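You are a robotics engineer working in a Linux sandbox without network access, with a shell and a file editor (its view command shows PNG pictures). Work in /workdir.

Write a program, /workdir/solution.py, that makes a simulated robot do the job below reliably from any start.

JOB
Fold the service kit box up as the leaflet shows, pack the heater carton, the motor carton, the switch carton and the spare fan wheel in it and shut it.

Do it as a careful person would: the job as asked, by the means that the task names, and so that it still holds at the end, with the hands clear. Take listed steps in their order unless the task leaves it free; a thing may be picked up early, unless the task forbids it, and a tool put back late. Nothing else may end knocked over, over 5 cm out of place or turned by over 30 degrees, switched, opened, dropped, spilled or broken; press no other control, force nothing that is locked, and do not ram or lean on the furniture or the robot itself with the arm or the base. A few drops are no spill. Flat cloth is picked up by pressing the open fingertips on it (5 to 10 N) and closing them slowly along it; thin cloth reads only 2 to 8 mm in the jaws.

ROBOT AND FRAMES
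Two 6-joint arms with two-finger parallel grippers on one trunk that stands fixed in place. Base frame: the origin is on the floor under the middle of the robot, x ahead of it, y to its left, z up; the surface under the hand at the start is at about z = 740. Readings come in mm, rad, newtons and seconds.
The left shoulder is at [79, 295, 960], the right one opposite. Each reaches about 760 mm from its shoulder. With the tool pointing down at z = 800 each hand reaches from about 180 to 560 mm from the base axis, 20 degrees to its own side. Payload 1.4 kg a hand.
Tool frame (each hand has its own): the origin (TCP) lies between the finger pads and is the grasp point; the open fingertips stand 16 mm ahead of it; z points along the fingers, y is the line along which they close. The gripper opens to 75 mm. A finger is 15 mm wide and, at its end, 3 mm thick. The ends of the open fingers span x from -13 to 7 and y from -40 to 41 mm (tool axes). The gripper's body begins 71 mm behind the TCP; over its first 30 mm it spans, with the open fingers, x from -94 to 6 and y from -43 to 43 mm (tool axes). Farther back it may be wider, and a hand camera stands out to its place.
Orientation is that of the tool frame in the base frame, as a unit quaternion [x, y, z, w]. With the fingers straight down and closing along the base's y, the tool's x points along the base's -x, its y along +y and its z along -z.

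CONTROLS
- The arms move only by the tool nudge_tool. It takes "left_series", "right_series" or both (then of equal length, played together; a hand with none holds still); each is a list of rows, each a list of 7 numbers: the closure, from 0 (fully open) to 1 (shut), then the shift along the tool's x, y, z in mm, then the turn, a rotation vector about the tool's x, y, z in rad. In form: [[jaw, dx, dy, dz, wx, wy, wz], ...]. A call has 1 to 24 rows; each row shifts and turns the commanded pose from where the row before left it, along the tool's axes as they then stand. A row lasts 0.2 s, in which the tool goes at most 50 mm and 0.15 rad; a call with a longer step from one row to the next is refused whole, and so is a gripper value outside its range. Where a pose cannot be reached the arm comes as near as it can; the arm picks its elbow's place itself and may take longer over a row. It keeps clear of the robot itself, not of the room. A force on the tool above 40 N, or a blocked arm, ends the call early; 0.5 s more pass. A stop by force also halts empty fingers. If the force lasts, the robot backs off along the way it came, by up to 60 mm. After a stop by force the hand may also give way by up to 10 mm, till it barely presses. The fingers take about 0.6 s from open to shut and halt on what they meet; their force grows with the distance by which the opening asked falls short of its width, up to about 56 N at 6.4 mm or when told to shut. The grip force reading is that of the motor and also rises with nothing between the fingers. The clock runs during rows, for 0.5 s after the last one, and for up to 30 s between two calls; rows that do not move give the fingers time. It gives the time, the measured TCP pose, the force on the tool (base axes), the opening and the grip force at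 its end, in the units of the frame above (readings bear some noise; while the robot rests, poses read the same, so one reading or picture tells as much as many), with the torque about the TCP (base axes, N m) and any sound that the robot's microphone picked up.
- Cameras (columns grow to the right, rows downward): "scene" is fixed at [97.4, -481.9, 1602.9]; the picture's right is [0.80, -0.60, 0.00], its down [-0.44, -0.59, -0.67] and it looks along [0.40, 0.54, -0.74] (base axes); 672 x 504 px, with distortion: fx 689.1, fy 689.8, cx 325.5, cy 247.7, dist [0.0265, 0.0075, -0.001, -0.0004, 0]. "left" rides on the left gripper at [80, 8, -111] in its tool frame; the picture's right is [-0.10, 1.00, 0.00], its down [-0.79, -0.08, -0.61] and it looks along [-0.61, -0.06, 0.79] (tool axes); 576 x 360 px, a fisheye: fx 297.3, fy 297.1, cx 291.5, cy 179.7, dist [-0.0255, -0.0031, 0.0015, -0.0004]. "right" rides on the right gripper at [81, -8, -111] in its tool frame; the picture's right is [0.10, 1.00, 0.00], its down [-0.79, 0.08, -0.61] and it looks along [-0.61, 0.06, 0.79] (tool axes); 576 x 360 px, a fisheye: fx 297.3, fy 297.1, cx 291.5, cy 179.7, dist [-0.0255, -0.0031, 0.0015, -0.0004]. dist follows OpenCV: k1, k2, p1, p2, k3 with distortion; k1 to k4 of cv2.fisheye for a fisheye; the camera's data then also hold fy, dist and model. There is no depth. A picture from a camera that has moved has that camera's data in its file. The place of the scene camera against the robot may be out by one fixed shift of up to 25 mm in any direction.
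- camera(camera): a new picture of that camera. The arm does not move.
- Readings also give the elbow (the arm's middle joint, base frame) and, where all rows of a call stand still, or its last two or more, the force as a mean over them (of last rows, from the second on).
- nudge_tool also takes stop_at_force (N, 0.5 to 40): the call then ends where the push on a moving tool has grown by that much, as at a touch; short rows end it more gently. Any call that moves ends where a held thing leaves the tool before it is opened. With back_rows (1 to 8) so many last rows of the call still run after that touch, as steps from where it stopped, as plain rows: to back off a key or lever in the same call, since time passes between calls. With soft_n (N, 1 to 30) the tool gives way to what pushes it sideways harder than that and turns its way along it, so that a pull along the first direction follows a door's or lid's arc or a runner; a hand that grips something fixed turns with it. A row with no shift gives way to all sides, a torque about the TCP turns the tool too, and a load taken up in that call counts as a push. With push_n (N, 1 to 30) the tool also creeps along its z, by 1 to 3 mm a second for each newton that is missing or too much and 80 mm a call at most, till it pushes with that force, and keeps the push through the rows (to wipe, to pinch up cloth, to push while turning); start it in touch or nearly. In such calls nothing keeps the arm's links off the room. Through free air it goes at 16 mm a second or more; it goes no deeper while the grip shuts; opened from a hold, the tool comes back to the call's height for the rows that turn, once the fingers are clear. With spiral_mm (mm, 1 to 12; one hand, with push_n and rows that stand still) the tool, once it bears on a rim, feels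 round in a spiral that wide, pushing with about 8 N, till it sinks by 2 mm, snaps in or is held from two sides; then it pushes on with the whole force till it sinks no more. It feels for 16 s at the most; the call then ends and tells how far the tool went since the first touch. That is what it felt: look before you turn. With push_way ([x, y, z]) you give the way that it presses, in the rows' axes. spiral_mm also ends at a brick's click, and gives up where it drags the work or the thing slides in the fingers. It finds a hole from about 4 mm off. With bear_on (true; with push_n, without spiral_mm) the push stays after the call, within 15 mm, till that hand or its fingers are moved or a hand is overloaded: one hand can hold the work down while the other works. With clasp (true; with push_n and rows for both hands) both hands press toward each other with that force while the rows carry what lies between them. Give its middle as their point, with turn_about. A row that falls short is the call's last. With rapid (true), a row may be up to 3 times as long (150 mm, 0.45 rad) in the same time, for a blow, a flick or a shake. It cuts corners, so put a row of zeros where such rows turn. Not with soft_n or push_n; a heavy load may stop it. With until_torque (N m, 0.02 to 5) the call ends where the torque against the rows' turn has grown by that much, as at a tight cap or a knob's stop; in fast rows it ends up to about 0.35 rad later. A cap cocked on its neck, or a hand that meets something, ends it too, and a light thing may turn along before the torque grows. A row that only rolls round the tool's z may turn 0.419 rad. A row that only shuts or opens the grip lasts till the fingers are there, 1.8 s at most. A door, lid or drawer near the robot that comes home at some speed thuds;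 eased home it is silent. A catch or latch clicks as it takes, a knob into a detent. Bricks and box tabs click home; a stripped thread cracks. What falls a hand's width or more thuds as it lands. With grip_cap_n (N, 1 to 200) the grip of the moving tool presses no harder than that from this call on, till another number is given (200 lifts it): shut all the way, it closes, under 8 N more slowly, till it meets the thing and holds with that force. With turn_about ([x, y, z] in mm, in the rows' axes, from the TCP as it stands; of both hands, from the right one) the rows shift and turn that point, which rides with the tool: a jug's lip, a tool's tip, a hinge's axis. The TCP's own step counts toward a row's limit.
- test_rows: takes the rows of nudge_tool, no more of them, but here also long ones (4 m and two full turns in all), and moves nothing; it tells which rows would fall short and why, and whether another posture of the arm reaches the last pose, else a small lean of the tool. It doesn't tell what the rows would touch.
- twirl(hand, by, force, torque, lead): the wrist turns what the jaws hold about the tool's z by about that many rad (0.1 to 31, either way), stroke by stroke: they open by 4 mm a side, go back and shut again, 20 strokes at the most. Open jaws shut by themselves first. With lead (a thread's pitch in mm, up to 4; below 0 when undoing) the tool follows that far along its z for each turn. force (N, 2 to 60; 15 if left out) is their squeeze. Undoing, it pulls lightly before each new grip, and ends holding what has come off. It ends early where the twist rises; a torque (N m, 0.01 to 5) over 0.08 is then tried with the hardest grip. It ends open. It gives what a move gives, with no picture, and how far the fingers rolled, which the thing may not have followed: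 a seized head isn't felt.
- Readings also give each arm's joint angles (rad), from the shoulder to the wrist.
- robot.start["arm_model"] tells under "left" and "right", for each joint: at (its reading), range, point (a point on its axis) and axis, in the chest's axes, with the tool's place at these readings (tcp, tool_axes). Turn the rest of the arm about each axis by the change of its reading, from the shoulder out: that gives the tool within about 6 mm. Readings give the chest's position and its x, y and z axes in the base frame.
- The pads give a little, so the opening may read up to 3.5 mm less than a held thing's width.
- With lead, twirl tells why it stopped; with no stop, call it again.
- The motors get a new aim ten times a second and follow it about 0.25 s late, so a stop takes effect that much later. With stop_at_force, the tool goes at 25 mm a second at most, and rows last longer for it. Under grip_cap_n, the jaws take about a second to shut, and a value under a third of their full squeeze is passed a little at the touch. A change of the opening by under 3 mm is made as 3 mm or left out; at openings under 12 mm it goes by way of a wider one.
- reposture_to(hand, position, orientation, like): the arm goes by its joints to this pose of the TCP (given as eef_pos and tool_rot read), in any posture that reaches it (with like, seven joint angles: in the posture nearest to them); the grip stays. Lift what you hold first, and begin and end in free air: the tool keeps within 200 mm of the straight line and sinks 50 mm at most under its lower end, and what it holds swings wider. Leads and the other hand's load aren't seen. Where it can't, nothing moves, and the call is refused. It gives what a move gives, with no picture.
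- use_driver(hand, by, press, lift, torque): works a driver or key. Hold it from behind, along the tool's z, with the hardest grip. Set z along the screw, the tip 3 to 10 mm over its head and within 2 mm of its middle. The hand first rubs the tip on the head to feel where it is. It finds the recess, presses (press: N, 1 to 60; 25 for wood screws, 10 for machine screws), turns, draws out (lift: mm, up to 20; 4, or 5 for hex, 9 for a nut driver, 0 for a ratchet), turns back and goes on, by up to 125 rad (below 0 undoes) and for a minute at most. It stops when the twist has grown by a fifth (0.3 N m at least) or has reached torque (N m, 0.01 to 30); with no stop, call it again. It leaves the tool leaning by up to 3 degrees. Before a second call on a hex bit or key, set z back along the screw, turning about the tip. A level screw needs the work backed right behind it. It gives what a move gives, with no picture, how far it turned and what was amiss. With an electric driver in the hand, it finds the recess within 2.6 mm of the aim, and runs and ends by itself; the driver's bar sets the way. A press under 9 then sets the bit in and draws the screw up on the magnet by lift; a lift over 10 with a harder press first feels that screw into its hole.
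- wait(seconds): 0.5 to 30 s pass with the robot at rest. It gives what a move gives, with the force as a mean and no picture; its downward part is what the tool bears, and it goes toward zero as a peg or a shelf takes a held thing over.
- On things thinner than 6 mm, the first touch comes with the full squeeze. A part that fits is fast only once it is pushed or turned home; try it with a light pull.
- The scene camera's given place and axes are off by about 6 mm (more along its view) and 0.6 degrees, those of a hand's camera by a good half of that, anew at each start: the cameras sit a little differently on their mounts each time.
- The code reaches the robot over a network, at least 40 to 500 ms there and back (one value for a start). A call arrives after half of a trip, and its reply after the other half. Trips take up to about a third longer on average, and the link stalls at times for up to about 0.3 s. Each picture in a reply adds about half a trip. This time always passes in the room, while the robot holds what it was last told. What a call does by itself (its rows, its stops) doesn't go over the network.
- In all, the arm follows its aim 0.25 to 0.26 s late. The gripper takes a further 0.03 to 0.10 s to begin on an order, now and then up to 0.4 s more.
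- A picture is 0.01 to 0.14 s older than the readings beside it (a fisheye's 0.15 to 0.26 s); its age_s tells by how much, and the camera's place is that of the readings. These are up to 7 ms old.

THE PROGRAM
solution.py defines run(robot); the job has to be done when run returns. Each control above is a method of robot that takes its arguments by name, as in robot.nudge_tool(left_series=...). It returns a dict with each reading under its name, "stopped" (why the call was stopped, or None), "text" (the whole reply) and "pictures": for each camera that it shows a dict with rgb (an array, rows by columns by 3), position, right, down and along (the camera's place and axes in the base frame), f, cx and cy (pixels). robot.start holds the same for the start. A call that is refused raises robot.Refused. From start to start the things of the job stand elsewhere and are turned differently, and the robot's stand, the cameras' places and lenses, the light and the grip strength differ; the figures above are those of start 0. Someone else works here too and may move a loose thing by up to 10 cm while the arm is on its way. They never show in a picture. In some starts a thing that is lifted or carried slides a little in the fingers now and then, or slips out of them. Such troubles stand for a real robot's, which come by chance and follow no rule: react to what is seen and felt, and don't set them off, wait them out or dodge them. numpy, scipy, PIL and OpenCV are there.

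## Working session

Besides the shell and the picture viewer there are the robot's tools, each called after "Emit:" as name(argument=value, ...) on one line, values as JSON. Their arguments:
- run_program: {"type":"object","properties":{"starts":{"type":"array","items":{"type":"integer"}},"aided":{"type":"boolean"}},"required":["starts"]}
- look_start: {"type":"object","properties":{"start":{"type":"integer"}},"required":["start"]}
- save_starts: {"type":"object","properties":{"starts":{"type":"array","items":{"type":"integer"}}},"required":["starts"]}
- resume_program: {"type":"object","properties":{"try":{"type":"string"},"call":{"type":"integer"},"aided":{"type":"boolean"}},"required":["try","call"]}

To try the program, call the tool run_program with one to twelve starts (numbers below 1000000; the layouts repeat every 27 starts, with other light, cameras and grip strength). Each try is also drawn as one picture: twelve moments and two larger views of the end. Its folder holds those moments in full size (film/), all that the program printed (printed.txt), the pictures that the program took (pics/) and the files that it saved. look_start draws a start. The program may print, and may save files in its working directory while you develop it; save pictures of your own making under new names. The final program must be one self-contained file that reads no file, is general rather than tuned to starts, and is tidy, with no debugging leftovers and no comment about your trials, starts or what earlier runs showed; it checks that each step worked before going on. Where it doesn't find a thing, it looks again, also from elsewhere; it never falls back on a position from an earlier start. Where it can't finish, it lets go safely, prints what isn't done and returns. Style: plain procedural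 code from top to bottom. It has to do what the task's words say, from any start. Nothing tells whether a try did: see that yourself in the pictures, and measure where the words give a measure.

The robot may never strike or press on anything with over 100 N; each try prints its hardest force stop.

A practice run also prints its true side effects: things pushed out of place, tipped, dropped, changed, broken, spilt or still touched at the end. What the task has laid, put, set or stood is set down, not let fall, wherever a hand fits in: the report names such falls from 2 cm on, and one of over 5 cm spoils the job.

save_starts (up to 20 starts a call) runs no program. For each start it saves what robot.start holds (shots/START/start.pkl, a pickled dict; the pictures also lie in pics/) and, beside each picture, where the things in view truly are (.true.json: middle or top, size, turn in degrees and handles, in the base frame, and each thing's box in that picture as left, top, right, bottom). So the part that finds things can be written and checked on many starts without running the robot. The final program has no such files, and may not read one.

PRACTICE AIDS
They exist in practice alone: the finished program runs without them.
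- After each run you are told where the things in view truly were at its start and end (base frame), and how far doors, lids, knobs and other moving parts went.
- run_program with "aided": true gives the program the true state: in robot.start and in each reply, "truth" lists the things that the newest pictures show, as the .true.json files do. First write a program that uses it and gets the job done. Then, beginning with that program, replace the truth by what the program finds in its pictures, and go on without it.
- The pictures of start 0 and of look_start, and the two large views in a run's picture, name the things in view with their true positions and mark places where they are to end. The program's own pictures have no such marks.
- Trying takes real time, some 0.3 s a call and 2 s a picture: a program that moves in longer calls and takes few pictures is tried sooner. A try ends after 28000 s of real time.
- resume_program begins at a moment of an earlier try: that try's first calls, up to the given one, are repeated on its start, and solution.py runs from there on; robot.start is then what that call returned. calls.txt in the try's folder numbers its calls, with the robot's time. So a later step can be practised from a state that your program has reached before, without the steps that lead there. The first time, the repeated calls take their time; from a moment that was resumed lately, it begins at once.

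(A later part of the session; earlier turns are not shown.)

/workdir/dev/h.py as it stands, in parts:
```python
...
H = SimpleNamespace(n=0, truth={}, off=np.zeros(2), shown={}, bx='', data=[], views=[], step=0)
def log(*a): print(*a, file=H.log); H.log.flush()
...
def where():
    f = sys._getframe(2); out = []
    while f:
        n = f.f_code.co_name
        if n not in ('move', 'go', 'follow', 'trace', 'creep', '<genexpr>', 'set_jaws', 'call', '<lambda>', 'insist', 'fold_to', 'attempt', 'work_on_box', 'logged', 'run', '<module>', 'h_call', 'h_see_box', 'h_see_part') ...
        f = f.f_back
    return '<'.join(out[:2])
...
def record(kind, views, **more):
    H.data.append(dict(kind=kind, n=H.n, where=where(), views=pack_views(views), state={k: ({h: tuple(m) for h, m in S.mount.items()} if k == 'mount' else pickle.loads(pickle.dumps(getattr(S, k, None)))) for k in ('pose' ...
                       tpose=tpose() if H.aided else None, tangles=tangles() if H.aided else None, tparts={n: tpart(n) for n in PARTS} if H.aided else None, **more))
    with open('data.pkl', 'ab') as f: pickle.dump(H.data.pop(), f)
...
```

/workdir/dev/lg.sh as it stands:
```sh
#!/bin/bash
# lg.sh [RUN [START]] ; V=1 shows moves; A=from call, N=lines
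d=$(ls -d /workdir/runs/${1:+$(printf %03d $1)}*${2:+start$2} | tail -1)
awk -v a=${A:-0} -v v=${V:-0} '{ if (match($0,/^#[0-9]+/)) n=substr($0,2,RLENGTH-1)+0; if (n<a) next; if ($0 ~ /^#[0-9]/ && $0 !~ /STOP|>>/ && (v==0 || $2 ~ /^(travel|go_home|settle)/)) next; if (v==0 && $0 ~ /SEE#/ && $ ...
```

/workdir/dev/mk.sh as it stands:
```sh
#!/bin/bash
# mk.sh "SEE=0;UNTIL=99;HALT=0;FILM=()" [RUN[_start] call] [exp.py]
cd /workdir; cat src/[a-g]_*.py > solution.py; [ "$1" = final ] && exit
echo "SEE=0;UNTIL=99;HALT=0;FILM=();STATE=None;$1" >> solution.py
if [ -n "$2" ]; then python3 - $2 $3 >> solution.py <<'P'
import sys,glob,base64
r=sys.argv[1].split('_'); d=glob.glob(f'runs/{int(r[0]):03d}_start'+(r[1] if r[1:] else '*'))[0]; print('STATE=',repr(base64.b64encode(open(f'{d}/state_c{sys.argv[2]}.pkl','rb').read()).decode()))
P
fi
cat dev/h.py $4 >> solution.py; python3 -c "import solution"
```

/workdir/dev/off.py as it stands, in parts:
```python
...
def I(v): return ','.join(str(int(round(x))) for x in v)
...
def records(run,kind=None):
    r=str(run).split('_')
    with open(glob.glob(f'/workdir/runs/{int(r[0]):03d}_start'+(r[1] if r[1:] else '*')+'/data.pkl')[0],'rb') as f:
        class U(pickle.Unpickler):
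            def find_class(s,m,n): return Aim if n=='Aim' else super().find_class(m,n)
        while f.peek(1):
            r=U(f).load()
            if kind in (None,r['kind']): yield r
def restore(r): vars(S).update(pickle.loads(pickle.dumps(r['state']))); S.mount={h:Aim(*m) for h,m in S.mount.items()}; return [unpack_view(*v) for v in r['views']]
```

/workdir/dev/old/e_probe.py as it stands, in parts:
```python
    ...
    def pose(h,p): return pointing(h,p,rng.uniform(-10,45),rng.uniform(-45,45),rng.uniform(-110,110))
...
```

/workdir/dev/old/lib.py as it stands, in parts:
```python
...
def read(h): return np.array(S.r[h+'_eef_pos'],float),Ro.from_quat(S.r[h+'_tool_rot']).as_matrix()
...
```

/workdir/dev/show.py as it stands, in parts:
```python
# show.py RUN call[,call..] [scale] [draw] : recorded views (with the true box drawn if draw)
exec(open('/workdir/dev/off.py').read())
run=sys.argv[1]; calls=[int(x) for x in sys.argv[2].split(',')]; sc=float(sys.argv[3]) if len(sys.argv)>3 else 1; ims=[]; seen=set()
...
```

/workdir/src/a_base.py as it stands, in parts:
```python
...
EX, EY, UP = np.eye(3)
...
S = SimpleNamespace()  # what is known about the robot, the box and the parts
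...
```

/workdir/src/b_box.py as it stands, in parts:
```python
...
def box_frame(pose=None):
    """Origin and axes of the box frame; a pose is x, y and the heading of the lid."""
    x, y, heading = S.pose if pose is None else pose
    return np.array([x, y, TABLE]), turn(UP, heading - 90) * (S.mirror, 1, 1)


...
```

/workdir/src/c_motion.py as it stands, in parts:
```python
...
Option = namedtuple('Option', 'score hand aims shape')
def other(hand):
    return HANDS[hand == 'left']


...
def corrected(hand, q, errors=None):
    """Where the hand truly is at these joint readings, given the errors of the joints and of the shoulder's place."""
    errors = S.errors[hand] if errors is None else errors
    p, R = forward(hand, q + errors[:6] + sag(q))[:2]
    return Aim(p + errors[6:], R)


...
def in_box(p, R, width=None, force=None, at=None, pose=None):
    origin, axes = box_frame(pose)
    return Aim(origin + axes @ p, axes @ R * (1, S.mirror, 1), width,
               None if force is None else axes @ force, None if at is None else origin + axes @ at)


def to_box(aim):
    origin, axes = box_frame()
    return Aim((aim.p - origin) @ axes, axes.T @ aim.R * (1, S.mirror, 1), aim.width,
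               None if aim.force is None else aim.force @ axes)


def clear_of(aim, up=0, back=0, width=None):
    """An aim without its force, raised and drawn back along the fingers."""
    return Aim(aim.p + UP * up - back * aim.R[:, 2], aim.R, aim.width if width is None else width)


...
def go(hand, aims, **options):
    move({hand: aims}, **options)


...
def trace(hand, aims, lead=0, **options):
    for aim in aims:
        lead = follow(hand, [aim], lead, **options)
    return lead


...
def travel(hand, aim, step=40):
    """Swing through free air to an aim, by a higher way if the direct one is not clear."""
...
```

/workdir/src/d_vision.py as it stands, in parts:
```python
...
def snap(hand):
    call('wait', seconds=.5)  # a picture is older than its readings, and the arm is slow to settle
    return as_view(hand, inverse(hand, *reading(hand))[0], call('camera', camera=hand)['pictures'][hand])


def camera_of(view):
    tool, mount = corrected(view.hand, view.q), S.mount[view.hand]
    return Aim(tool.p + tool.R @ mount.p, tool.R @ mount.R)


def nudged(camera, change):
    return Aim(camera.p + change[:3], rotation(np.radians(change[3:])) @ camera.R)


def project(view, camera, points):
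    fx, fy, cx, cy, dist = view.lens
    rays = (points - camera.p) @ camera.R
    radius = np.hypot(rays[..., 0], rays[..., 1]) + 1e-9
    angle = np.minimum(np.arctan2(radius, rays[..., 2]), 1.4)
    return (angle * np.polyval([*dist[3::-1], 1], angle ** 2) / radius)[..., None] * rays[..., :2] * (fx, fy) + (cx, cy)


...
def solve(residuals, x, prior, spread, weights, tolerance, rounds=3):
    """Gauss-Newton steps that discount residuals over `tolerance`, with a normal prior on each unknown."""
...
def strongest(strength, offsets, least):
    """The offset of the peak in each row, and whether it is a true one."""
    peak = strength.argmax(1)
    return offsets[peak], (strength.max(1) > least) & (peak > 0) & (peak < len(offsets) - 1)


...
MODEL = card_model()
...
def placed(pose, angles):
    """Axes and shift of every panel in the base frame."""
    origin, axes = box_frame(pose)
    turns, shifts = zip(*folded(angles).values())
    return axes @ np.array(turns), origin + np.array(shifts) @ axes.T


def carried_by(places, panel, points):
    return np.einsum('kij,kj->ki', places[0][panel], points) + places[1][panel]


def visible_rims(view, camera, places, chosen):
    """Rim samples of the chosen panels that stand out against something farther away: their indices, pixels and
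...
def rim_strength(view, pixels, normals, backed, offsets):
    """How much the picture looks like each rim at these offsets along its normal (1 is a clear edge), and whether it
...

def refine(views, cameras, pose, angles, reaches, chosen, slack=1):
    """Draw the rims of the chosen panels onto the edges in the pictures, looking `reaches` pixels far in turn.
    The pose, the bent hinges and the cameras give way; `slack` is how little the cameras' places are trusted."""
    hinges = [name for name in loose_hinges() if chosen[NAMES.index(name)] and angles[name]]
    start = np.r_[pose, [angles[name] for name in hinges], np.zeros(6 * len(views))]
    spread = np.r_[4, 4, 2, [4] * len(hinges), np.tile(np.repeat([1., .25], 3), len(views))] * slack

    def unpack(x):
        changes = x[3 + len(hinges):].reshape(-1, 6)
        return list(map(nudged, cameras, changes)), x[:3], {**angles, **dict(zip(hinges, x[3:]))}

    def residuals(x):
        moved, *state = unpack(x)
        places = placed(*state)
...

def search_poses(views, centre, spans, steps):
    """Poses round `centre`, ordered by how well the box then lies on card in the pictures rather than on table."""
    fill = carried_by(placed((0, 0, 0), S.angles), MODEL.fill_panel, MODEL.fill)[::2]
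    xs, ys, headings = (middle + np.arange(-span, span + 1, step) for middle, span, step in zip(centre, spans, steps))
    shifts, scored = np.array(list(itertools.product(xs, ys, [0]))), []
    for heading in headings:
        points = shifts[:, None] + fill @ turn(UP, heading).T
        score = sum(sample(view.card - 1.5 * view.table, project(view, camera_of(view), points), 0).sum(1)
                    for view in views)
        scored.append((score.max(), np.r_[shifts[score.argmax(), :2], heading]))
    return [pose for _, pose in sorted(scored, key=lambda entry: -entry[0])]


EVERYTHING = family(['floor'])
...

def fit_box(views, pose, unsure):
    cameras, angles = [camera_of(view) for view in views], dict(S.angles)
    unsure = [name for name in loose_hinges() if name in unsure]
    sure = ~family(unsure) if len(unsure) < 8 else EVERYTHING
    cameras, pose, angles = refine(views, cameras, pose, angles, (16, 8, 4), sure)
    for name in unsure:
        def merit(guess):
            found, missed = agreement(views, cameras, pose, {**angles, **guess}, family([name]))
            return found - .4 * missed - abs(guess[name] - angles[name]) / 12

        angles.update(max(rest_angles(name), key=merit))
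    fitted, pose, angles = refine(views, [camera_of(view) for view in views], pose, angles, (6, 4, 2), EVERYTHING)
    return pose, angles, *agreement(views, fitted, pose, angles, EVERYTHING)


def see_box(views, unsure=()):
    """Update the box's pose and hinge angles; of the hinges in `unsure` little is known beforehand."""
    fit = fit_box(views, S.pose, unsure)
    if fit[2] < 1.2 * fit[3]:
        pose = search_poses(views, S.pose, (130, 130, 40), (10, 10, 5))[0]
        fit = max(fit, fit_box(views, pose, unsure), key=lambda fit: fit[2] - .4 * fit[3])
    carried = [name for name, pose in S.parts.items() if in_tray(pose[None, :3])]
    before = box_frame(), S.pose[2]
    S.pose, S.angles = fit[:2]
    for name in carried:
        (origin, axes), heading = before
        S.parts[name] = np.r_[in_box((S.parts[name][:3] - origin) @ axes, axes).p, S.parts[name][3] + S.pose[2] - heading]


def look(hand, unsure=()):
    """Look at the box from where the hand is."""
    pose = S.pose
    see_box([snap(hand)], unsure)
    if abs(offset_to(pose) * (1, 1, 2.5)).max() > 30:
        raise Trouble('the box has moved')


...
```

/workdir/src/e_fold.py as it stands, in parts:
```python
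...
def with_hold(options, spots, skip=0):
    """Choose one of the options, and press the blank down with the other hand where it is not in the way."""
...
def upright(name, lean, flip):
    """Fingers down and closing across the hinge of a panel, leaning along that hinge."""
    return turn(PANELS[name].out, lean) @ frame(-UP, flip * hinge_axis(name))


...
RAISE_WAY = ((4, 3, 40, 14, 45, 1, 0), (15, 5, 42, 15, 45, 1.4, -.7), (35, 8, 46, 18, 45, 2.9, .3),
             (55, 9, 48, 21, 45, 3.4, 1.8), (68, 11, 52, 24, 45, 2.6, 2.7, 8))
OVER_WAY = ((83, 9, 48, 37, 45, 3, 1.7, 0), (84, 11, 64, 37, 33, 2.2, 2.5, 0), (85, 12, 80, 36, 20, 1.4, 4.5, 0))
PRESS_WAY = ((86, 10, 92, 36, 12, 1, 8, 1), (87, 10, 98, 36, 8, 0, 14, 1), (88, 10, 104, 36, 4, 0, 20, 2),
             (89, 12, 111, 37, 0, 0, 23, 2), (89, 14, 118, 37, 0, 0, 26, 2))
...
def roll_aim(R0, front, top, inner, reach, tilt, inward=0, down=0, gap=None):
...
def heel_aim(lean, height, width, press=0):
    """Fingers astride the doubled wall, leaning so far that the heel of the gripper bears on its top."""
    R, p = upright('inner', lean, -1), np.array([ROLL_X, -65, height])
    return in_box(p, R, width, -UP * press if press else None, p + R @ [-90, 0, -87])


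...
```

Emit:
resume_program(try="104_start8", call=506, aided=true)

```text
start 8: the program ran to its end; ended at 934 s after 51 calls; force stops 0; side effects: svc box is still touched; svc box inner is still touched; picture: runs/105_start8/film.png
truly, at the start (base frame, mm): service kit box middle [424.0, 187.0, 741.0], turned 26.0 degrees; heater carton middle [595.0, 535.0, 753.0], turned -94.0 degrees; service kit box inside top [423.0, 188.0, 743.0], turned 26.0 degrees; motor carton middle [645.0, 148.0, 753.0], turned -15.0 degrees; switch carton middle [486.0, -315.0, 751.0], turned 115.0 degrees; spare fan wheel middle [346.0, -251.0, 748.0], turned 64.0 degrees; service kit box back wall middle [382.0, 271.0, 741.0], turned to -0.0 degrees (shut 90.0, open 0.0); service kit box lid middle [343.0, 350.0, 741.0], turned to -0.0 degrees (shut 90.0, open 0.0); service kit box left back ear middle [283.0, 221.0, 741.0], turned to 0.0 degrees (shut 90.0, open 0.0); service kit box left lid wing middle [252.0, 309.0, 741.0], turned to 0.0 degrees (shut 90.0, open 0.0); service kit box right back ear middle [482.0, 319.0, 741.0], turned to 0.0 degrees (shut 90.0, open 0.0); service kit box left side middle [324.0, 138.0, 741.0], turned to 0.0 degrees (shut 90.0, open 0.0); service kit box right lid wing middle [432.0, 397.0, 741.0], turned to 0.0 degrees (shut 90.0, open 0.0); service kit box lid flap middle [306.0, 426.0, 741.0], turned to 0.0 degrees (shut 90.0, open 0.0); service kit box right side middle [523.0, 236.0, 741.0], turned to -0.0 degrees (shut 90.0, open 0.0); service kit box front wall middle [465.0, 102.0, 741.0], turned to -0.0 degrees (shut 90.0, open 0.0)
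truly, at the end (base frame, mm): service kit box middle [402.0, -35.0, 741.0], turned -4.0 degrees; heater carton middle [595.0, 535.0, 753.0], turned -94.0 degrees; service kit box inside top [403.0, -33.0, 743.0], turned -4.0 degrees; motor carton middle [605.0, 348.0, 753.0], turned 0.0 degrees; switch carton middle [486.0, -315.0, 751.0], turned 115.0 degrees; spare fan wheel middle [336.0, -350.0, 748.0], turned 66.0 degrees; service kit box left front ear middle [335.0, -89.0, 771.0], turned to 103.0 degrees (shut 90.0, open 0.0); service kit box back wall middle [409.0, 59.0, 741.0], turned to 0.0 degrees (shut 90.0, open 0.0); service kit box inner wall middle [398.0, -99.0, 796.0], turned to 97.2 degrees (shut 90.0, open 0.0); service kit box left back ear middle [343.0, 40.0, 771.0], turned to 81.1 degrees (shut 90.0, open 0.0); service kit box wall top middle [396.0, -122.0, 791.0], turned to 8.0 degrees (shut 90.0, open 0.0); service kit box right back ear middle [472.0, 31.0, 771.0], turned to 80.7 degrees (shut 90.0, open 0.0); service kit box front wall middle [397.0, -112.0, 765.0], turned to 68.9 degrees (shut 90.0, open 0.0); service kit box left side middle [311.0, -28.0, 766.0], turned to 78.3 degrees (shut 90.0, open 0.0); service kit box right side middle [493.0, -41.0, 766.0], turned to 79.1 degrees (shut 90.0, open 0.0); service kit box right front ear middle [460.0, -100.0, 771.0], turned to 98.5 degrees (shut 90.0, open 0.0)
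truly, parts that move: service kit box back wall turns from 90 (shut) to 0 (open) degrees: -0 at the start, -1.7 to 4.6 on the way, 0 at the end; service kit box lid turns from 90 (shut) to 0 (open) degrees: -0 at the start, -0.2 to 0.2 on the way, 0.1 at the end; service kit box left back ear turns from 90 (shut) to 0 (open) degrees: 0 at the start, -0.7 to 153.9 on the way, 81.1 at the end; service kit box left lid wing turns from 90 (shut) to 0 (open) degrees: 0 at the start, 0 to 0.1 on the way, 0.1 at the end; service kit box right back ear turns from 90 (shut) to 0 (open) degrees: 0 at the start, -1.2 to 152.8 on the way, 80.7 at the end; service kit box left side turns from 90 (shut) to 0 (open) degrees: 0 at the start, 0 to 121.3 on the way, 78.3 at the end; service kit box right lid wing turns from 90 (shut) to 0 (open) degrees: 0 at the start, 0 to 0.1 on the way, 0.1 at the end; service kit box lid flap turns from 90 (shut) to 0 (open) degrees: 0 at the start, 0 to 0 on the way, 0 at the end
```

```bash
cd /workdir; V=1 A=510 N=50 X='with_hold|OPT' dev/lg.sh 105 8 | sed -E 's/(tip_inner_wall|roll_front_wall)<[a-z_]+//'
```

```text
   SEE#513 look<roll_front_wall 398,-38,87  err [-4.5, -2.5, 0.9] top=11/0 inner=21/34 BAD
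#514  r:59,-178,13 e1,-1,1 F0,0,1 o0 g34
#515  r:59,-160,10 e1,-1,-2 F-3,-1,-1 o0 g34
#516  r:58,-145,8 e1,-2,-1 F-2,-2,0 o0 g34 | top=2 inner=40
#517  r:57,-132,27 e0,0,-2 F-1,-2,-1 o0 g34 | front=10 top=5 inner=48
#518  r:56,-118,48 e-1,0,-7 F0,-3,-1 o0 g34 | front=28 inner=49
#519  r:58,-96,68 e-1,-1,-6 F-2,-3,-1 o0 g33 | front=41 top=9 inner=59
#520  r:57,-88,65 e-2,-2,-3 F1,-2,2 o34 g0 | front=49 inner=66
#521  r:57,-62,71 e-2,0,0 F2,-3,3 o41 g0 | front=73 inner=54 NFE=85 FS=77 FFE=85
#522  r:56,-62,71 e-4,1,2 F-2,-3,2 o41 g0
#523  r:56,-52,69 e-5,7,9 F-1,-2,5 o44 g0 | front=81 inner=56 NFE=87 FFE=87
#524  r:56,-53,69 e-7,11,15 F-4,-1,8 o43 g0
#525  r:56,-55,63 e-8,10,21 F0,-4,14 o40 g0 | front=75 top=12 inner=70 NFE=85 FFE=85
#526  r:56,-55,62 e-9,10,27 F-4,-3,17 o40 g0
#527  r:56,-63,57 e-11,3,6 F-1,-2,11 o40 g0 | front=65 inner=89 NFE=88
#528  r:56,-58,56 e-12,1,8 F-1,-2,17 o40 g0 | front=70 NFE=94 FFE=93
#529  r:56,-54,55 e-13,2,10 F-2,-2,25 o40 g0 | front=74 NFE=100 FFE=98
#530  r:57,-64,70 e-2,1,-1 F0,-1,1 o40 g0 | front=71 top=4 inner=61 NS=76 NFE=84 FFE=84
#531  r:57,-65,70 e-2,2,0 F6,-2,2 o40 g0
#532  r:57,-60,67 e-4,3,5 F-4,-1,3 o43 g0 | inner=71
#533  r:57,-61,67 e-5,3,9 F-6,-1,5 o43 g0
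#534  r:57,-68,56 e-6,-6,9 F4,-6,9 o40 g0 | front=58 top=8 inner=94 FFE=82
#535  r:57,-66,57 e-7,-11,11 F-5,-6,11 o40 g0 | FFE=83
#536  r:56,-58,57 e-8,-10,6 F1,-5,12 o40 g0 | front=68 NFE=97 FFE=95
#537  r:57,-56,56 e-9,-8,8 F-2,-2,20 o40 g0 | front=71 NFE=101 FFE=99
#538  r:57,-53,55 e-11,-3,10 F0,-2,25 o40 g0 | front=74 NS=78 NFE=106 FFE=104
#539  r:57,-57,71 e-2,1,0 F6,-2,4 o40 g0 | front=78 top=3 inner=58 NS=76 NFE=86 FFE=86
#540  r:57,-57,71 e-3,3,2 F1,0,3 o40 g0
#541  r:56,-52,70 e-5,5,10 F-3,-3,6 o43 g0 | front=80 inner=62
#542  r:56,-51,69 e-6,8,16 F-4,-1,9 o43 g0
#543  r:57,-62,59 e-7,-3,19 F0,-5,13 o39 g0 | front=66 top=7 inner=88 NFE=82 FFE=82
#544  r:57,-63,58 e-8,-11,21 F0,-9,16 o39 g0 | front=63 inner=91
#545  r:57,-54,58 e-9,-11,7 F-1,-4,12 o39 g1 | front=72 NFE=95 FFE=93
#546  r:56,-51,57 e-10,-11,9 F-3,-3,19 o39 g1 | front=76 NFE=100 FFE=98
#547  r:57,-49,56 e-11,-8,11 F-1,-3,25 o39 g0 | front=78 NS=77 NFE=104 FFE=101
#548  r:57,-67,70 e-2,2,-1 F-1,-1,1 o39 g0 | front=67 top=4 inner=64 NFE=83 FFE=83
#549  r:57,-67,69 e-2,4,0 F-5,-1,0 o39 g0
#550  r:57,-67,64 e-3,1,2 F-4,-1,4 o42 g0 | front=61 inner=80 FFE=81
#551  r:57,-66,64 e-4,0,5 F-5,-3,6 o42 g0 | top=5
#552  r:57,-67,56 e-5,-4,5 F1,-4,7 o39 g1 | front=56 top=8 inner=96 NFE=84
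#553  r:57,-67,56 e-6,-7,6 F0,-5,11 o39 g0
#554  r:57,-60,56 e-6,-4,5 F0,-4,11 o39 g1 | front=64 NFE=96 FFE=92
#555  r:57,-58,55 e-7,-1,7 F-1,-1,16 o39 g1 | front=67 NFE=100 FFE=95
#556  r:57,-56,54 e-8,4,9 F0,0,24 o39 g1 | front=69 NFE=103 FS=79 FFE=98
   TROUBLE the inner wall does not give way
##### FAILED RuntimeError('halt')
```

```bash
cd /workdir; cat > /tmp/x1.py <<'E'
def shot(tag):
    v = snap(other(S.lid_hand)); w = snap(S.lid_hand); record('box', [v, w], unsure=[]); log('   SHOT', tag, H.n)
def experiment():
    S.angles.update(top=0, inner=30)
    hand, R0 = other(S.lid_hand), upright('inner', 16, -1)
    def plan():
        front, top, inner = (S.angles[name] for name in ('front', 'top', 'inner'))
        touch = roll_aim(R0, front, top, min(inner, 18 + front), np.interp(front, [0, 40], [34, 18]), 45)
        start = in_box(to_box(touch).p - 18 * EY, to_box(touch).R, 0)
        return [clear_of(start, 60), start, touch] + [roll_aim(R0, *way) for way in RAISE_WAY if way[0] > 1.2 * front]
    outline = plan()[:2] + [roll_aim(R0, *way) for way in (RAISE_WAY[0], RAISE_WAY[3], OVER_WAY[0], PRESS_WAY[-1])]
    with_hold([Option(.2, hand, outline + [heel_aim(27, 17, 13, 27)], None)], [(0, 25), (0, 10), (-30, 25), (30, 25), (-30, 45), (0, 45)])
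    travel(hand, outline[0]); look(hand); shot('top')
    go(hand, plan()[:2], step=8); shot('start')
    lead = trace(hand, plan()[2:-1], gain=.7, step=6, spin=.08, grip_cap_n=200); shot('raised')
    for way in ((68, 11, 52, 26, 52, 2.6, 2.7, 8), (80, 9, 56, 34, 52, 3, 1.7, 0), (84, 11, 64, 37, 45, 2.2, 2.5, 0)):
        lead = trace(hand, [roll_aim(R0, *way)] * 2, lead, step=6, spin=.08); shot('over')
E
dev/mk.sh "SEE=2;HALT=1;UNTIL=99;FILM=()" 104_8 506 /tmp/x1.py
```

```text
(no output)
```

Emit:
resume_program(try="104_start8", call=506, aided=true)

```text
start 8: the program ran to its end; ended at 897 s after 43 calls; force stops 0; side effects: svc box is still touched; svc box inner is still touched; picture: runs/106_start8/film.png
truly, at the start (base frame, mm): service kit box middle [424.0, 187.0, 741.0], turned 26.0 degrees; heater carton middle [595.0, 535.0, 753.0], turned -94.0 degrees; service kit box inside top [423.0, 188.0, 743.0], turned 26.0 degrees; motor carton middle [645.0, 148.0, 753.0], turned -15.0 degrees; switch carton middle [486.0, -315.0, 751.0], turned 115.0 degrees; spare fan wheel middle [346.0, -251.0, 748.0], turned 64.0 degrees; service kit box back wall middle [382.0, 271.0, 741.0], turned to -0.0 degrees (shut 90.0, open 0.0); service kit box lid middle [343.0, 350.0, 741.0], turned to -0.0 degrees (shut 90.0, open 0.0); service kit box left back ear middle [283.0, 221.0, 741.0], turned to 0.0 degrees (shut 90.0, open 0.0); service kit box left lid wing middle [252.0, 309.0, 741.0], turned to 0.0 degrees (shut 90.0, open 0.0); service kit box right back ear middle [482.0, 319.0, 741.0], turned to 0.0 degrees (shut 90.0, open 0.0); service kit box left side middle [324.0, 138.0, 741.0], turned to 0.0 degrees (shut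 90.0, open 0.0); service kit box right lid wing middle [432.0, 397.0, 741.0], turned to 0.0 degrees (shut 90.0, open 0.0); service kit box lid flap middle [306.0, 426.0, 741.0], turned to 0.0 degrees (shut 90.0, open 0.0); service kit box right side middle [523.0, 236.0, 741.0], turned to -0.0 degrees (shut 90.0, open 0.0); service kit box front wall middle [465.0, 102.0, 741.0], turned to -0.0 degrees (shut 90.0, open 0.0)
truly, at the end (base frame, mm): service kit box middle [402.0, -35.0, 741.0], turned -4.0 degrees; heater carton middle [595.0, 535.0, 753.0], turned -94.0 degrees; service kit box inside top [403.0, -33.0, 743.0], turned -4.0 degrees; motor carton middle [605.0, 348.0, 753.0], turned 0.0 degrees; switch carton middle [486.0, -315.0, 751.0], turned 115.0 degrees; spare fan wheel middle [336.0, -350.0, 748.0], turned 66.0 degrees; service kit box left front ear middle [334.0, -97.0, 772.0], turned to 87.1 degrees (shut 90.0, open 0.0); service kit box back wall middle [409.0, 59.0, 741.0], turned to 0.0 degrees (shut 90.0, open 0.0); service kit box wall top middle [397.0, -111.0, 793.0], turned to 10.0 degrees (shut 90.0, open 0.0); service kit box inner wall middle [399.0, -88.0, 805.0], turned to 69.1 degrees (shut 90.0, open 0.0); service kit box left back ear middle [342.0, 40.0, 772.0], turned to 81.1 degrees (shut 90.0, open 0.0); service kit box front wall middle [397.0, -107.0, 766.0], turned to 81.2 degrees (shut 90.0, open 0.0); service kit box right back ear middle [473.0, 31.0, 771.0], turned to 80.7 degrees (shut 90.0, open 0.0); service kit box left side middle [310.0, -28.0, 765.0], turned to 76.4 degrees (shut 90.0, open 0.0); service kit box right side middle [494.0, -41.0, 766.0], turned to 76.9 degrees (shut 90.0, open 0.0); service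 kit box lid middle [415.0, 147.0, 742.0], turned to 0.0 degrees (shut 90.0, open 0.0)
truly, parts that move: service kit box back wall turns from 90 (shut) to 0 (open) degrees: -0 at the start, -0 to 0.1 on the way, 0 at the end; service kit box lid turns from 90 (shut) to 0 (open) degrees: -0 at the start, -0 to 0.1 on the way, 0 at the end; service kit box left back ear turns from 90 (shut) to 0 (open) degrees: 0 at the start, 0 to 81.2 on the way, 81.1 at the end; service kit box left lid wing turns from 90 (shut) to 0 (open) degrees: 0 at the start, 0 to 0.1 on the way, 0.1 at the end; service kit box right back ear turns from 90 (shut) to 0 (open) degrees: 0 at the start, 0 to 80.7 on the way, 80.7 at the end; service kit box left side turns from 90 (shut) to 0 (open) degrees: 0 at the start, 0 to 77.8 on the way, 76.4 at the end; service kit box right lid wing turns from 90 (shut) to 0 (open) degrees: 0 at the start, 0 to 0 on the way, 0 at the end; service kit box lid flap turns from 90 (shut) to 0 (open) degrees: 0 at the start, 0 to 0 on the way, 0 at the end
```

```bash
cd /workdir; V=1 A=510 N=50 X='with_hold|OPT|SHOT' dev/lg.sh 106 8 | sed -E 's/experiment:[0-9]+//'; cat > dev/t_true.py <<'E'
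# true hand error in box axes from pictures, given the true box
exec(open('/workdir/dev/off.py').read())
for r in records(sys.argv[1],'box'):
    if r['tpose'] is None or r['n']<int(sys.argv[2]) or r['n']>int(sys.argv[3]): continue
    views=restore(r); believed=S.pose.copy(); ang={**S.angles,**r['tangles']}
    for v in views[:int(sys.argv[4]) if sys.argv[4:] else 2]:
        cam=camera_of(v); c=cam
        def res(x): 
            P=placed(r['tpose'],ang); return ((project(v,nudged(cam,x),carried_by(P,MODEL.panel[idx],MODEL.point[idx]))-tg)*nm).sum(1)
        x=np.zeros(6)
        for reach in (14,8,4,2):
            offs=np.linspace(-reach,reach,49); i,px,n,b=visible_rims(v,nudged(cam,x),placed(r['tpose'],ang),EVERYTHING)
            o,f=strongest(rim_strength(v,px,n,b,offs)[0],offs,.5); f&=~b|(reach<5); idx,tg,nm=i[f],(px+n*o[:,None])[f],n[f]
            x=solve(res,x,np.zeros(6),np.repeat([8.,2],3),np.where(b[f],.1,.5),reach/3)
        c=nudged(cam,x); m=S.mount[v.hand]; R=c.R@m.R.T; tip=c.p-R@m.p; t=corrected(v.hand,v.q); ax=box_frame()[1]
        o,a=box_frame(r['tpose'])
        print(r['n'],v.hand[0],'n',f.sum(),'believed',I(to_box(t).p),'true',I((tip-o)@a),'tip err',np.round((tip-t.p)@ax,1),'rot',np.round(x[3:]@ax,1),'rms',round(np.median(abs(res(x))),2))
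E
python3 dev/t_true.py 106_8 0 999; python3 - <<'E'
import subprocess,re
ns=re.findall(r'SHOT \w+ (\d+)',open('/workdir/runs/106_start8/log.txt').read())
subprocess.run(['python3','dev/show.py','106_8',','.join(ns[-3:]),'1','t'],cwd='/workdir')
E
```

```text
   SEE#513 look<experiment 398,-38,87  err [-4.7, -2.5, 1.0]  BAD
#518  r:59,-179,5 e1,0,1 F1,0,1 o0 g34
#523  r:59,-162,2 e1,-1,-1 F-1,0,0 o0 g34
#524  r:58,-144,7 e1,-2,-1 F4,-2,1 o0 g34 | top=2 inner=40
#525  r:58,-132,27 e0,0,-2 F-3,-2,-2 o0 g34 | front=10 top=5 inner=47
#526  r:57,-119,46 e-1,-1,-8 F-1,-3,-2 o0 g34 | front=27 inner=49
#527  r:57,-96,69 e-1,-1,-6 F-5,-1,0 o0 g34 | front=40 top=9 inner=60
#532  r:57,-84,63 e-2,1,-4 F-4,-2,0 o37 g0 | front=50 inner=67
#533  r:58,-85,62 e-2,1,-2 F0,-2,2 o37 g0
#538  r:56,-66,73 e-4,0,8 F0,-5,6 o42 g0 | front=70 top=7 inner=51 NFE=84 FFE=84
#539  r:56,-61,74 e-5,4,18 F0,-4,8 o42 g0 | front=76 inner=47 FS=77
#544  r:60,-54,47 e-3,7,7 F-3,0,2 o48 g1 | front=82 top=10 inner=69 NFE=87 FFE=87
#545  r:60,-55,48 e-2,8,2 F-2,0,2 o48 g1
513 r n 163 believed 59,-182,64 true 58,-183,67 tip err [ 0.1 -0.2  3.8] rot [-0.  -1.1 -1. ] rms 0.33
517 r n 157 believed 57,-180,64 true 58,-183,67 tip err [ 0.1 -0.   3.7] rot [-0.  -1.1 -1. ] rms 0.34
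517 l n 141 believed 0,54,-1 true 4,49,3 tip err [-1.7 -2.2  4.1] rot [ 1.3 -0.4 -0.5] rms 0.3
522 r n 146 believed 59,-179,4 true 60,-185,9 tip err [-0.8 -2.   5.2] rot [ 0.1 -1.  -1. ] rms 0.4
522 l n 143 believed 0,54,-1 true 4,49,3 tip err [-1.7 -2.   4.1] rot [ 1.3 -0.5 -0.5] rms 0.28
531 r n 132 believed 57,-96,69 true 61,-101,72 tip err [ 0.4 -1.9  2.7] rot [-0.1 -0.7 -0.8] rms 0.25
531 l n 150 believed 0,54,-1 true 4,49,3 tip err [-1.7 -2.3  4.1] rot [ 1.3 -0.5 -0.4] rms 0.36
537 r n 126 believed 58,-85,62 true 61,-93,66 tip err [ 0.1 -4.7  3.6] rot [-0.1 -0.6 -0.8] rms 0.27
537 l n 149 believed 0,54,-1 true 4,49,3 tip err [-1.7 -2.5  4.2] rot [ 1.3 -0.5 -0.5] rms 0.36
543 r n 129 believed 56,-61,74 true 60,-68,78 tip err [ 0.1 -3.5  4.2] rot [-0.2 -0.4 -0.7] rms 0.27
543 l n 146 believed 0,54,-1 true 4,48,3 tip err [-1.7 -2.9  4.3] rot [ 1.3 -0.3 -0.5] rms 0.37
549 r n 123 believed 60,-55,48 true 63,-60,52 tip err [ 0.3 -1.2  3.3] rot [-0.4 -0.4 -0.7] rms 0.31
549 l n 165 believed 0,54,-1 true 4,48,3 tip err [-1.8 -3.1  4.3] rot [ 1.3 -0.4 -0.6] rms 0.36
```

View /workdir/v/s.png

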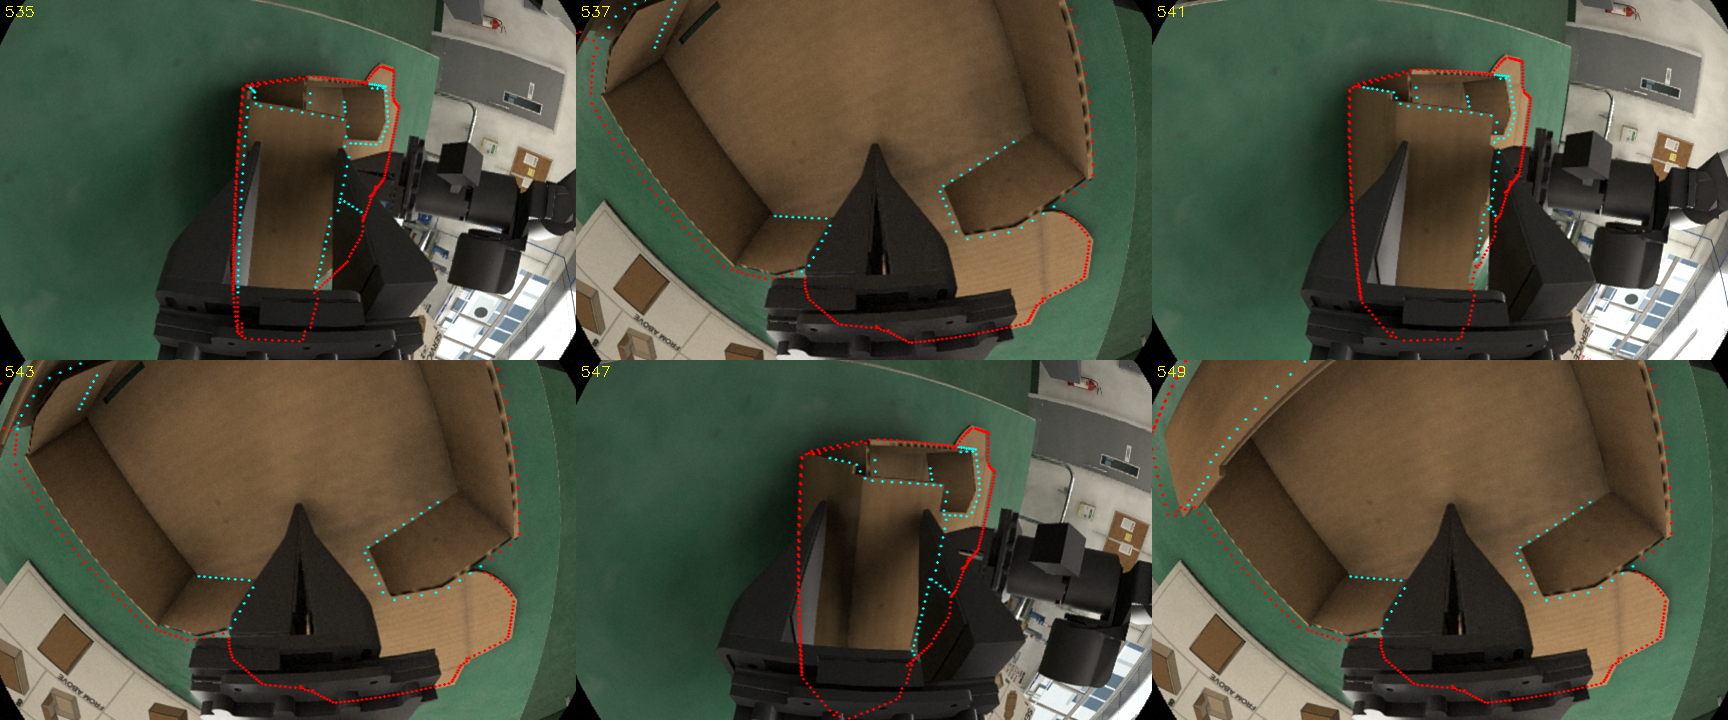

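```bash
cd /workdir; cat > /tmp/tl.py <<'E'
# relative error of the fingertip after a look, for different camera priors
exec(open('/workdir/dev/off.py').read())
import os,inspect
src=open('/workdir/src/d_vision.py').read()
def true_tip(r,v):
    ang={**S.angles,**r['tangles']}; cam=camera_of(v); P=placed(r['tpose'],ang)
    def res(x): return ((project(v,nudged(cam,x),carried_by(P,MODEL.panel[idx],MODEL.point[idx]))-tg)*nm).sum(1)
    x=np.zeros(6)
    for reach in (14,8,4,2):
        offs=np.linspace(-reach,reach,49); i,px,n,b=visible_rims(v,nudged(cam,x),P,EVERYTHING)
        o,f=strongest(rim_strength(v,px,n,b,offs)[0],offs,.5); f&=~b|(reach<5); idx,tg,nm=i[f],(px+n*o[:,None])[f],n[f]
        x=solve(res,x,np.zeros(6),np.repeat([4.,1],3),np.where(b[f],.1,.5),reach/3)
    return rel(v,nudged(cam,x),r['tpose']), x
def rel(v,c,pose):
    m=S.mount[v.hand]; o,a=box_frame(pose); return (c.p-c.R@m.R.T@m.p-o)@a
variants=eval(sys.argv[2]); E={k:[] for k in variants}; A={k:[] for k in variants}; X=[]; bad={k:[] for k in variants}
body=src[src.index('def refine('):src.index('def search_poses')]
fb=src[src.index('def fit_box('):src.index('def see_box')].replace('return pose, angles, *agreement','return pose, angles, fitted, *agreement')
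for run in sys.argv[1].split(','):
  for r in records(run,'box'):
    if r['tpose'] is None or len(r['views'])>1 or r['n']>int(os.environ.get('UPTO',9999)): continue
    views=restore(r); S.latched=bool(r['state'].get('latched')); v=views[0]
    for n,a in r['tangles'].items():
        if abs(a)<2.5 and abs(S.angles[n])<15: S.angles[n]=0
    T,x=true_tip(r,v); X.append(np.r_[T-rel(v,camera_of(v),r['tpose']),x])
    for k in variants:
        exec(body.replace('np.repeat([1., .25], 3)',f'np.repeat([{k[0]}, {k[1]}], 3)').replace('np.r_[4, 4, 2,',f'np.r_[{k[2]},{k[2]},{k[2]/2},')); exec(fb)
        pose,ang,cams,*_=fit_box(views,S.pose,r['unsure'])
        e=rel(v,cams[0] if k[3] else camera_of(v),pose)-T; E[k].append(e)
        if abs(e).max()>5: bad[k].append(f"{r['n']}:{I(e)}")
        for n in r['unsure']:
            A[k].append(ang[n]-r['tangles'].get(n,ang[n]))
print(sys.argv[1],'arm tip err rms',np.sqrt((np.array(X)**2).mean(0)).round(1),'mean',np.mean(X,0).round(1))
for k in variants:
    e=np.array(E[k]); print(k,len(e),'rms',np.sqrt((e**2).mean(0)).round(2),'med',np.median(abs(e),0).round(2),'ang',np.percentile(np.abs(A[k]),[50,90,100]).round(1),*bad[k][:8])
E
V='[(1.,.25,4,0),(1.,.25,4,1),(2.,.5,4,1),(3.,.7,3,1),(3.,1,5,1)]'; (UPTO=530 python3 /tmp/tl.py 104_8 "$V" > /tmp/o1 &) ; python3 /tmp/tl.py 104_25 "$V" > /tmp/o2; cat /tmp/o1 /tmp/o2
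```

```text
104_8 arm tip err rms [1.1 2.1 2.1 2.1 2.  2.1 0.5 0.3 0.9] mean [ 0.2 -1.2  1.3 -0.8 -0.7  1.7 -0.  -0.2 -0.9]
(1.0, 0.25, 4, 0) 26 rms [1.64 1.39 2.07] med [0.76 0.7  1.4 ] ang [2.5 6.2 8.1] 245:-7,1,-3 335:-1,-2,-6
(1.0, 0.25, 4, 1) 26 rms [1.68 1.59 1.78] med [0.86 0.6  1.03] ang [2.5 6.2 8.1] 245:-7,1,-2 309:-1,-6,0 335:-1,-3,-6
(2.0, 0.5, 4, 1) 26 rms [1.35 0.83 1.26] med [0.62 0.57 0.82] ang [ 3.6  9.8 10.6]
(3.0, 0.7, 3, 1) 26 rms [1.34 0.78 1.03] med [0.56 0.39 0.69] ang [ 4.2 10.  10.7]
(3.0, 1, 5, 1) 26 rms [1.43 0.74 1.03] med [0.67 0.4  0.66] ang [ 3.8 10.  10.7]
104_25 arm tip err rms [1.4 2.  2.4 1.6 2.5 2.5 0.7 0.3 0.3] mean [ 0.2  0.3  0.6 -0.4 -0.2  0.8  0.  -0.   0. ]
(1.0, 0.25, 4, 0) 49 rms [1.8  3.28 2.39] med [0.35 0.32 0.96] ang [ 1.  11.3 33.9] 115:7,-20,0 343:-6,2,0 956:-4,-11,12
(1.0, 0.25, 4, 1) 49 rms [1.6  3.26 2.31] med [0.27 0.3  0.84] ang [ 1.  11.3 33.9] 115:6,-19,-2 956:-4,-11,13
(2.0, 0.5, 4, 1) 49 rms [2.14 3.18 2.27] med [0.28 0.26 0.81] ang [ 1.   8.7 37.3] 115:11,-19,-3 956:-4,-11,13
(3.0, 0.7, 3, 1) 49 rms [2.2  3.   2.28] med [0.29 0.28 1.  ] ang [ 1.2  8.5 36. ] 115:11,-17,-3 956:-5,-11,13
(3.0, 1, 5, 1) 49 rms [2.75 3.47 2.25] med [0.27 0.27 1.05] ang [ 1.   8.4 38.5] 115:15,-21,-3 956:-5,-11,12 970:6,0,3
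```

```bash
cd /workdir; grep -E 'SEE#(10[0-9]|11[0-9]|12[0-9]|95[0-9]|97.) ' runs/104_start25/log.txt | cut -c1-140; python3 dev/show.py 104_25 115,956 1 t; cp v/s.png v/s1.png;  python3 dev/show.py 104_25 115,956 1 f; python3 -c "
import cv2,numpy as np
cv2.imwrite('v/s.png',np.vstack([cv2.imread('v/s1.png'),cv2.imread('v/s.png')]))"
```

```text
   SEE#101 look:865<ratchet 517,34,-156 FS=27 err [-1.5, -2.6, 0.2] FS=27/20
   SEE#108 look:865<ratchet 517,34,-156 FS=39 err [-1.7, -3.2, -0.5] 
   SEE#115 look:865<ratchet 520,37,-154 FS=66 err [0.9, -1.0, -0.1] 
   SEE#123 review:874<finish 519,39,-154 FS=65 err [-0.7, 1.1, -0.3] 
   SEE#127 look:865<shift_box 519,38,-154  err [-0.5, 0.2, -0.0] 
   SEE#950 look:865<lift_lid 399,50,-93 flap=61 err [0.9, 1.6, -0.3] 
   SEE#956 look:865<lift_lid 402,53,-93 back=13 lid=1 flap=55 err [2.9, 0.1, -0.2] back=13/4
   SEE#970 look:865<tuck_flap 401,56,-93 back=93 lid=58 flap=59 NW=101 err [2.0, 1.0, -0.4] flap=59/48 BAD
```

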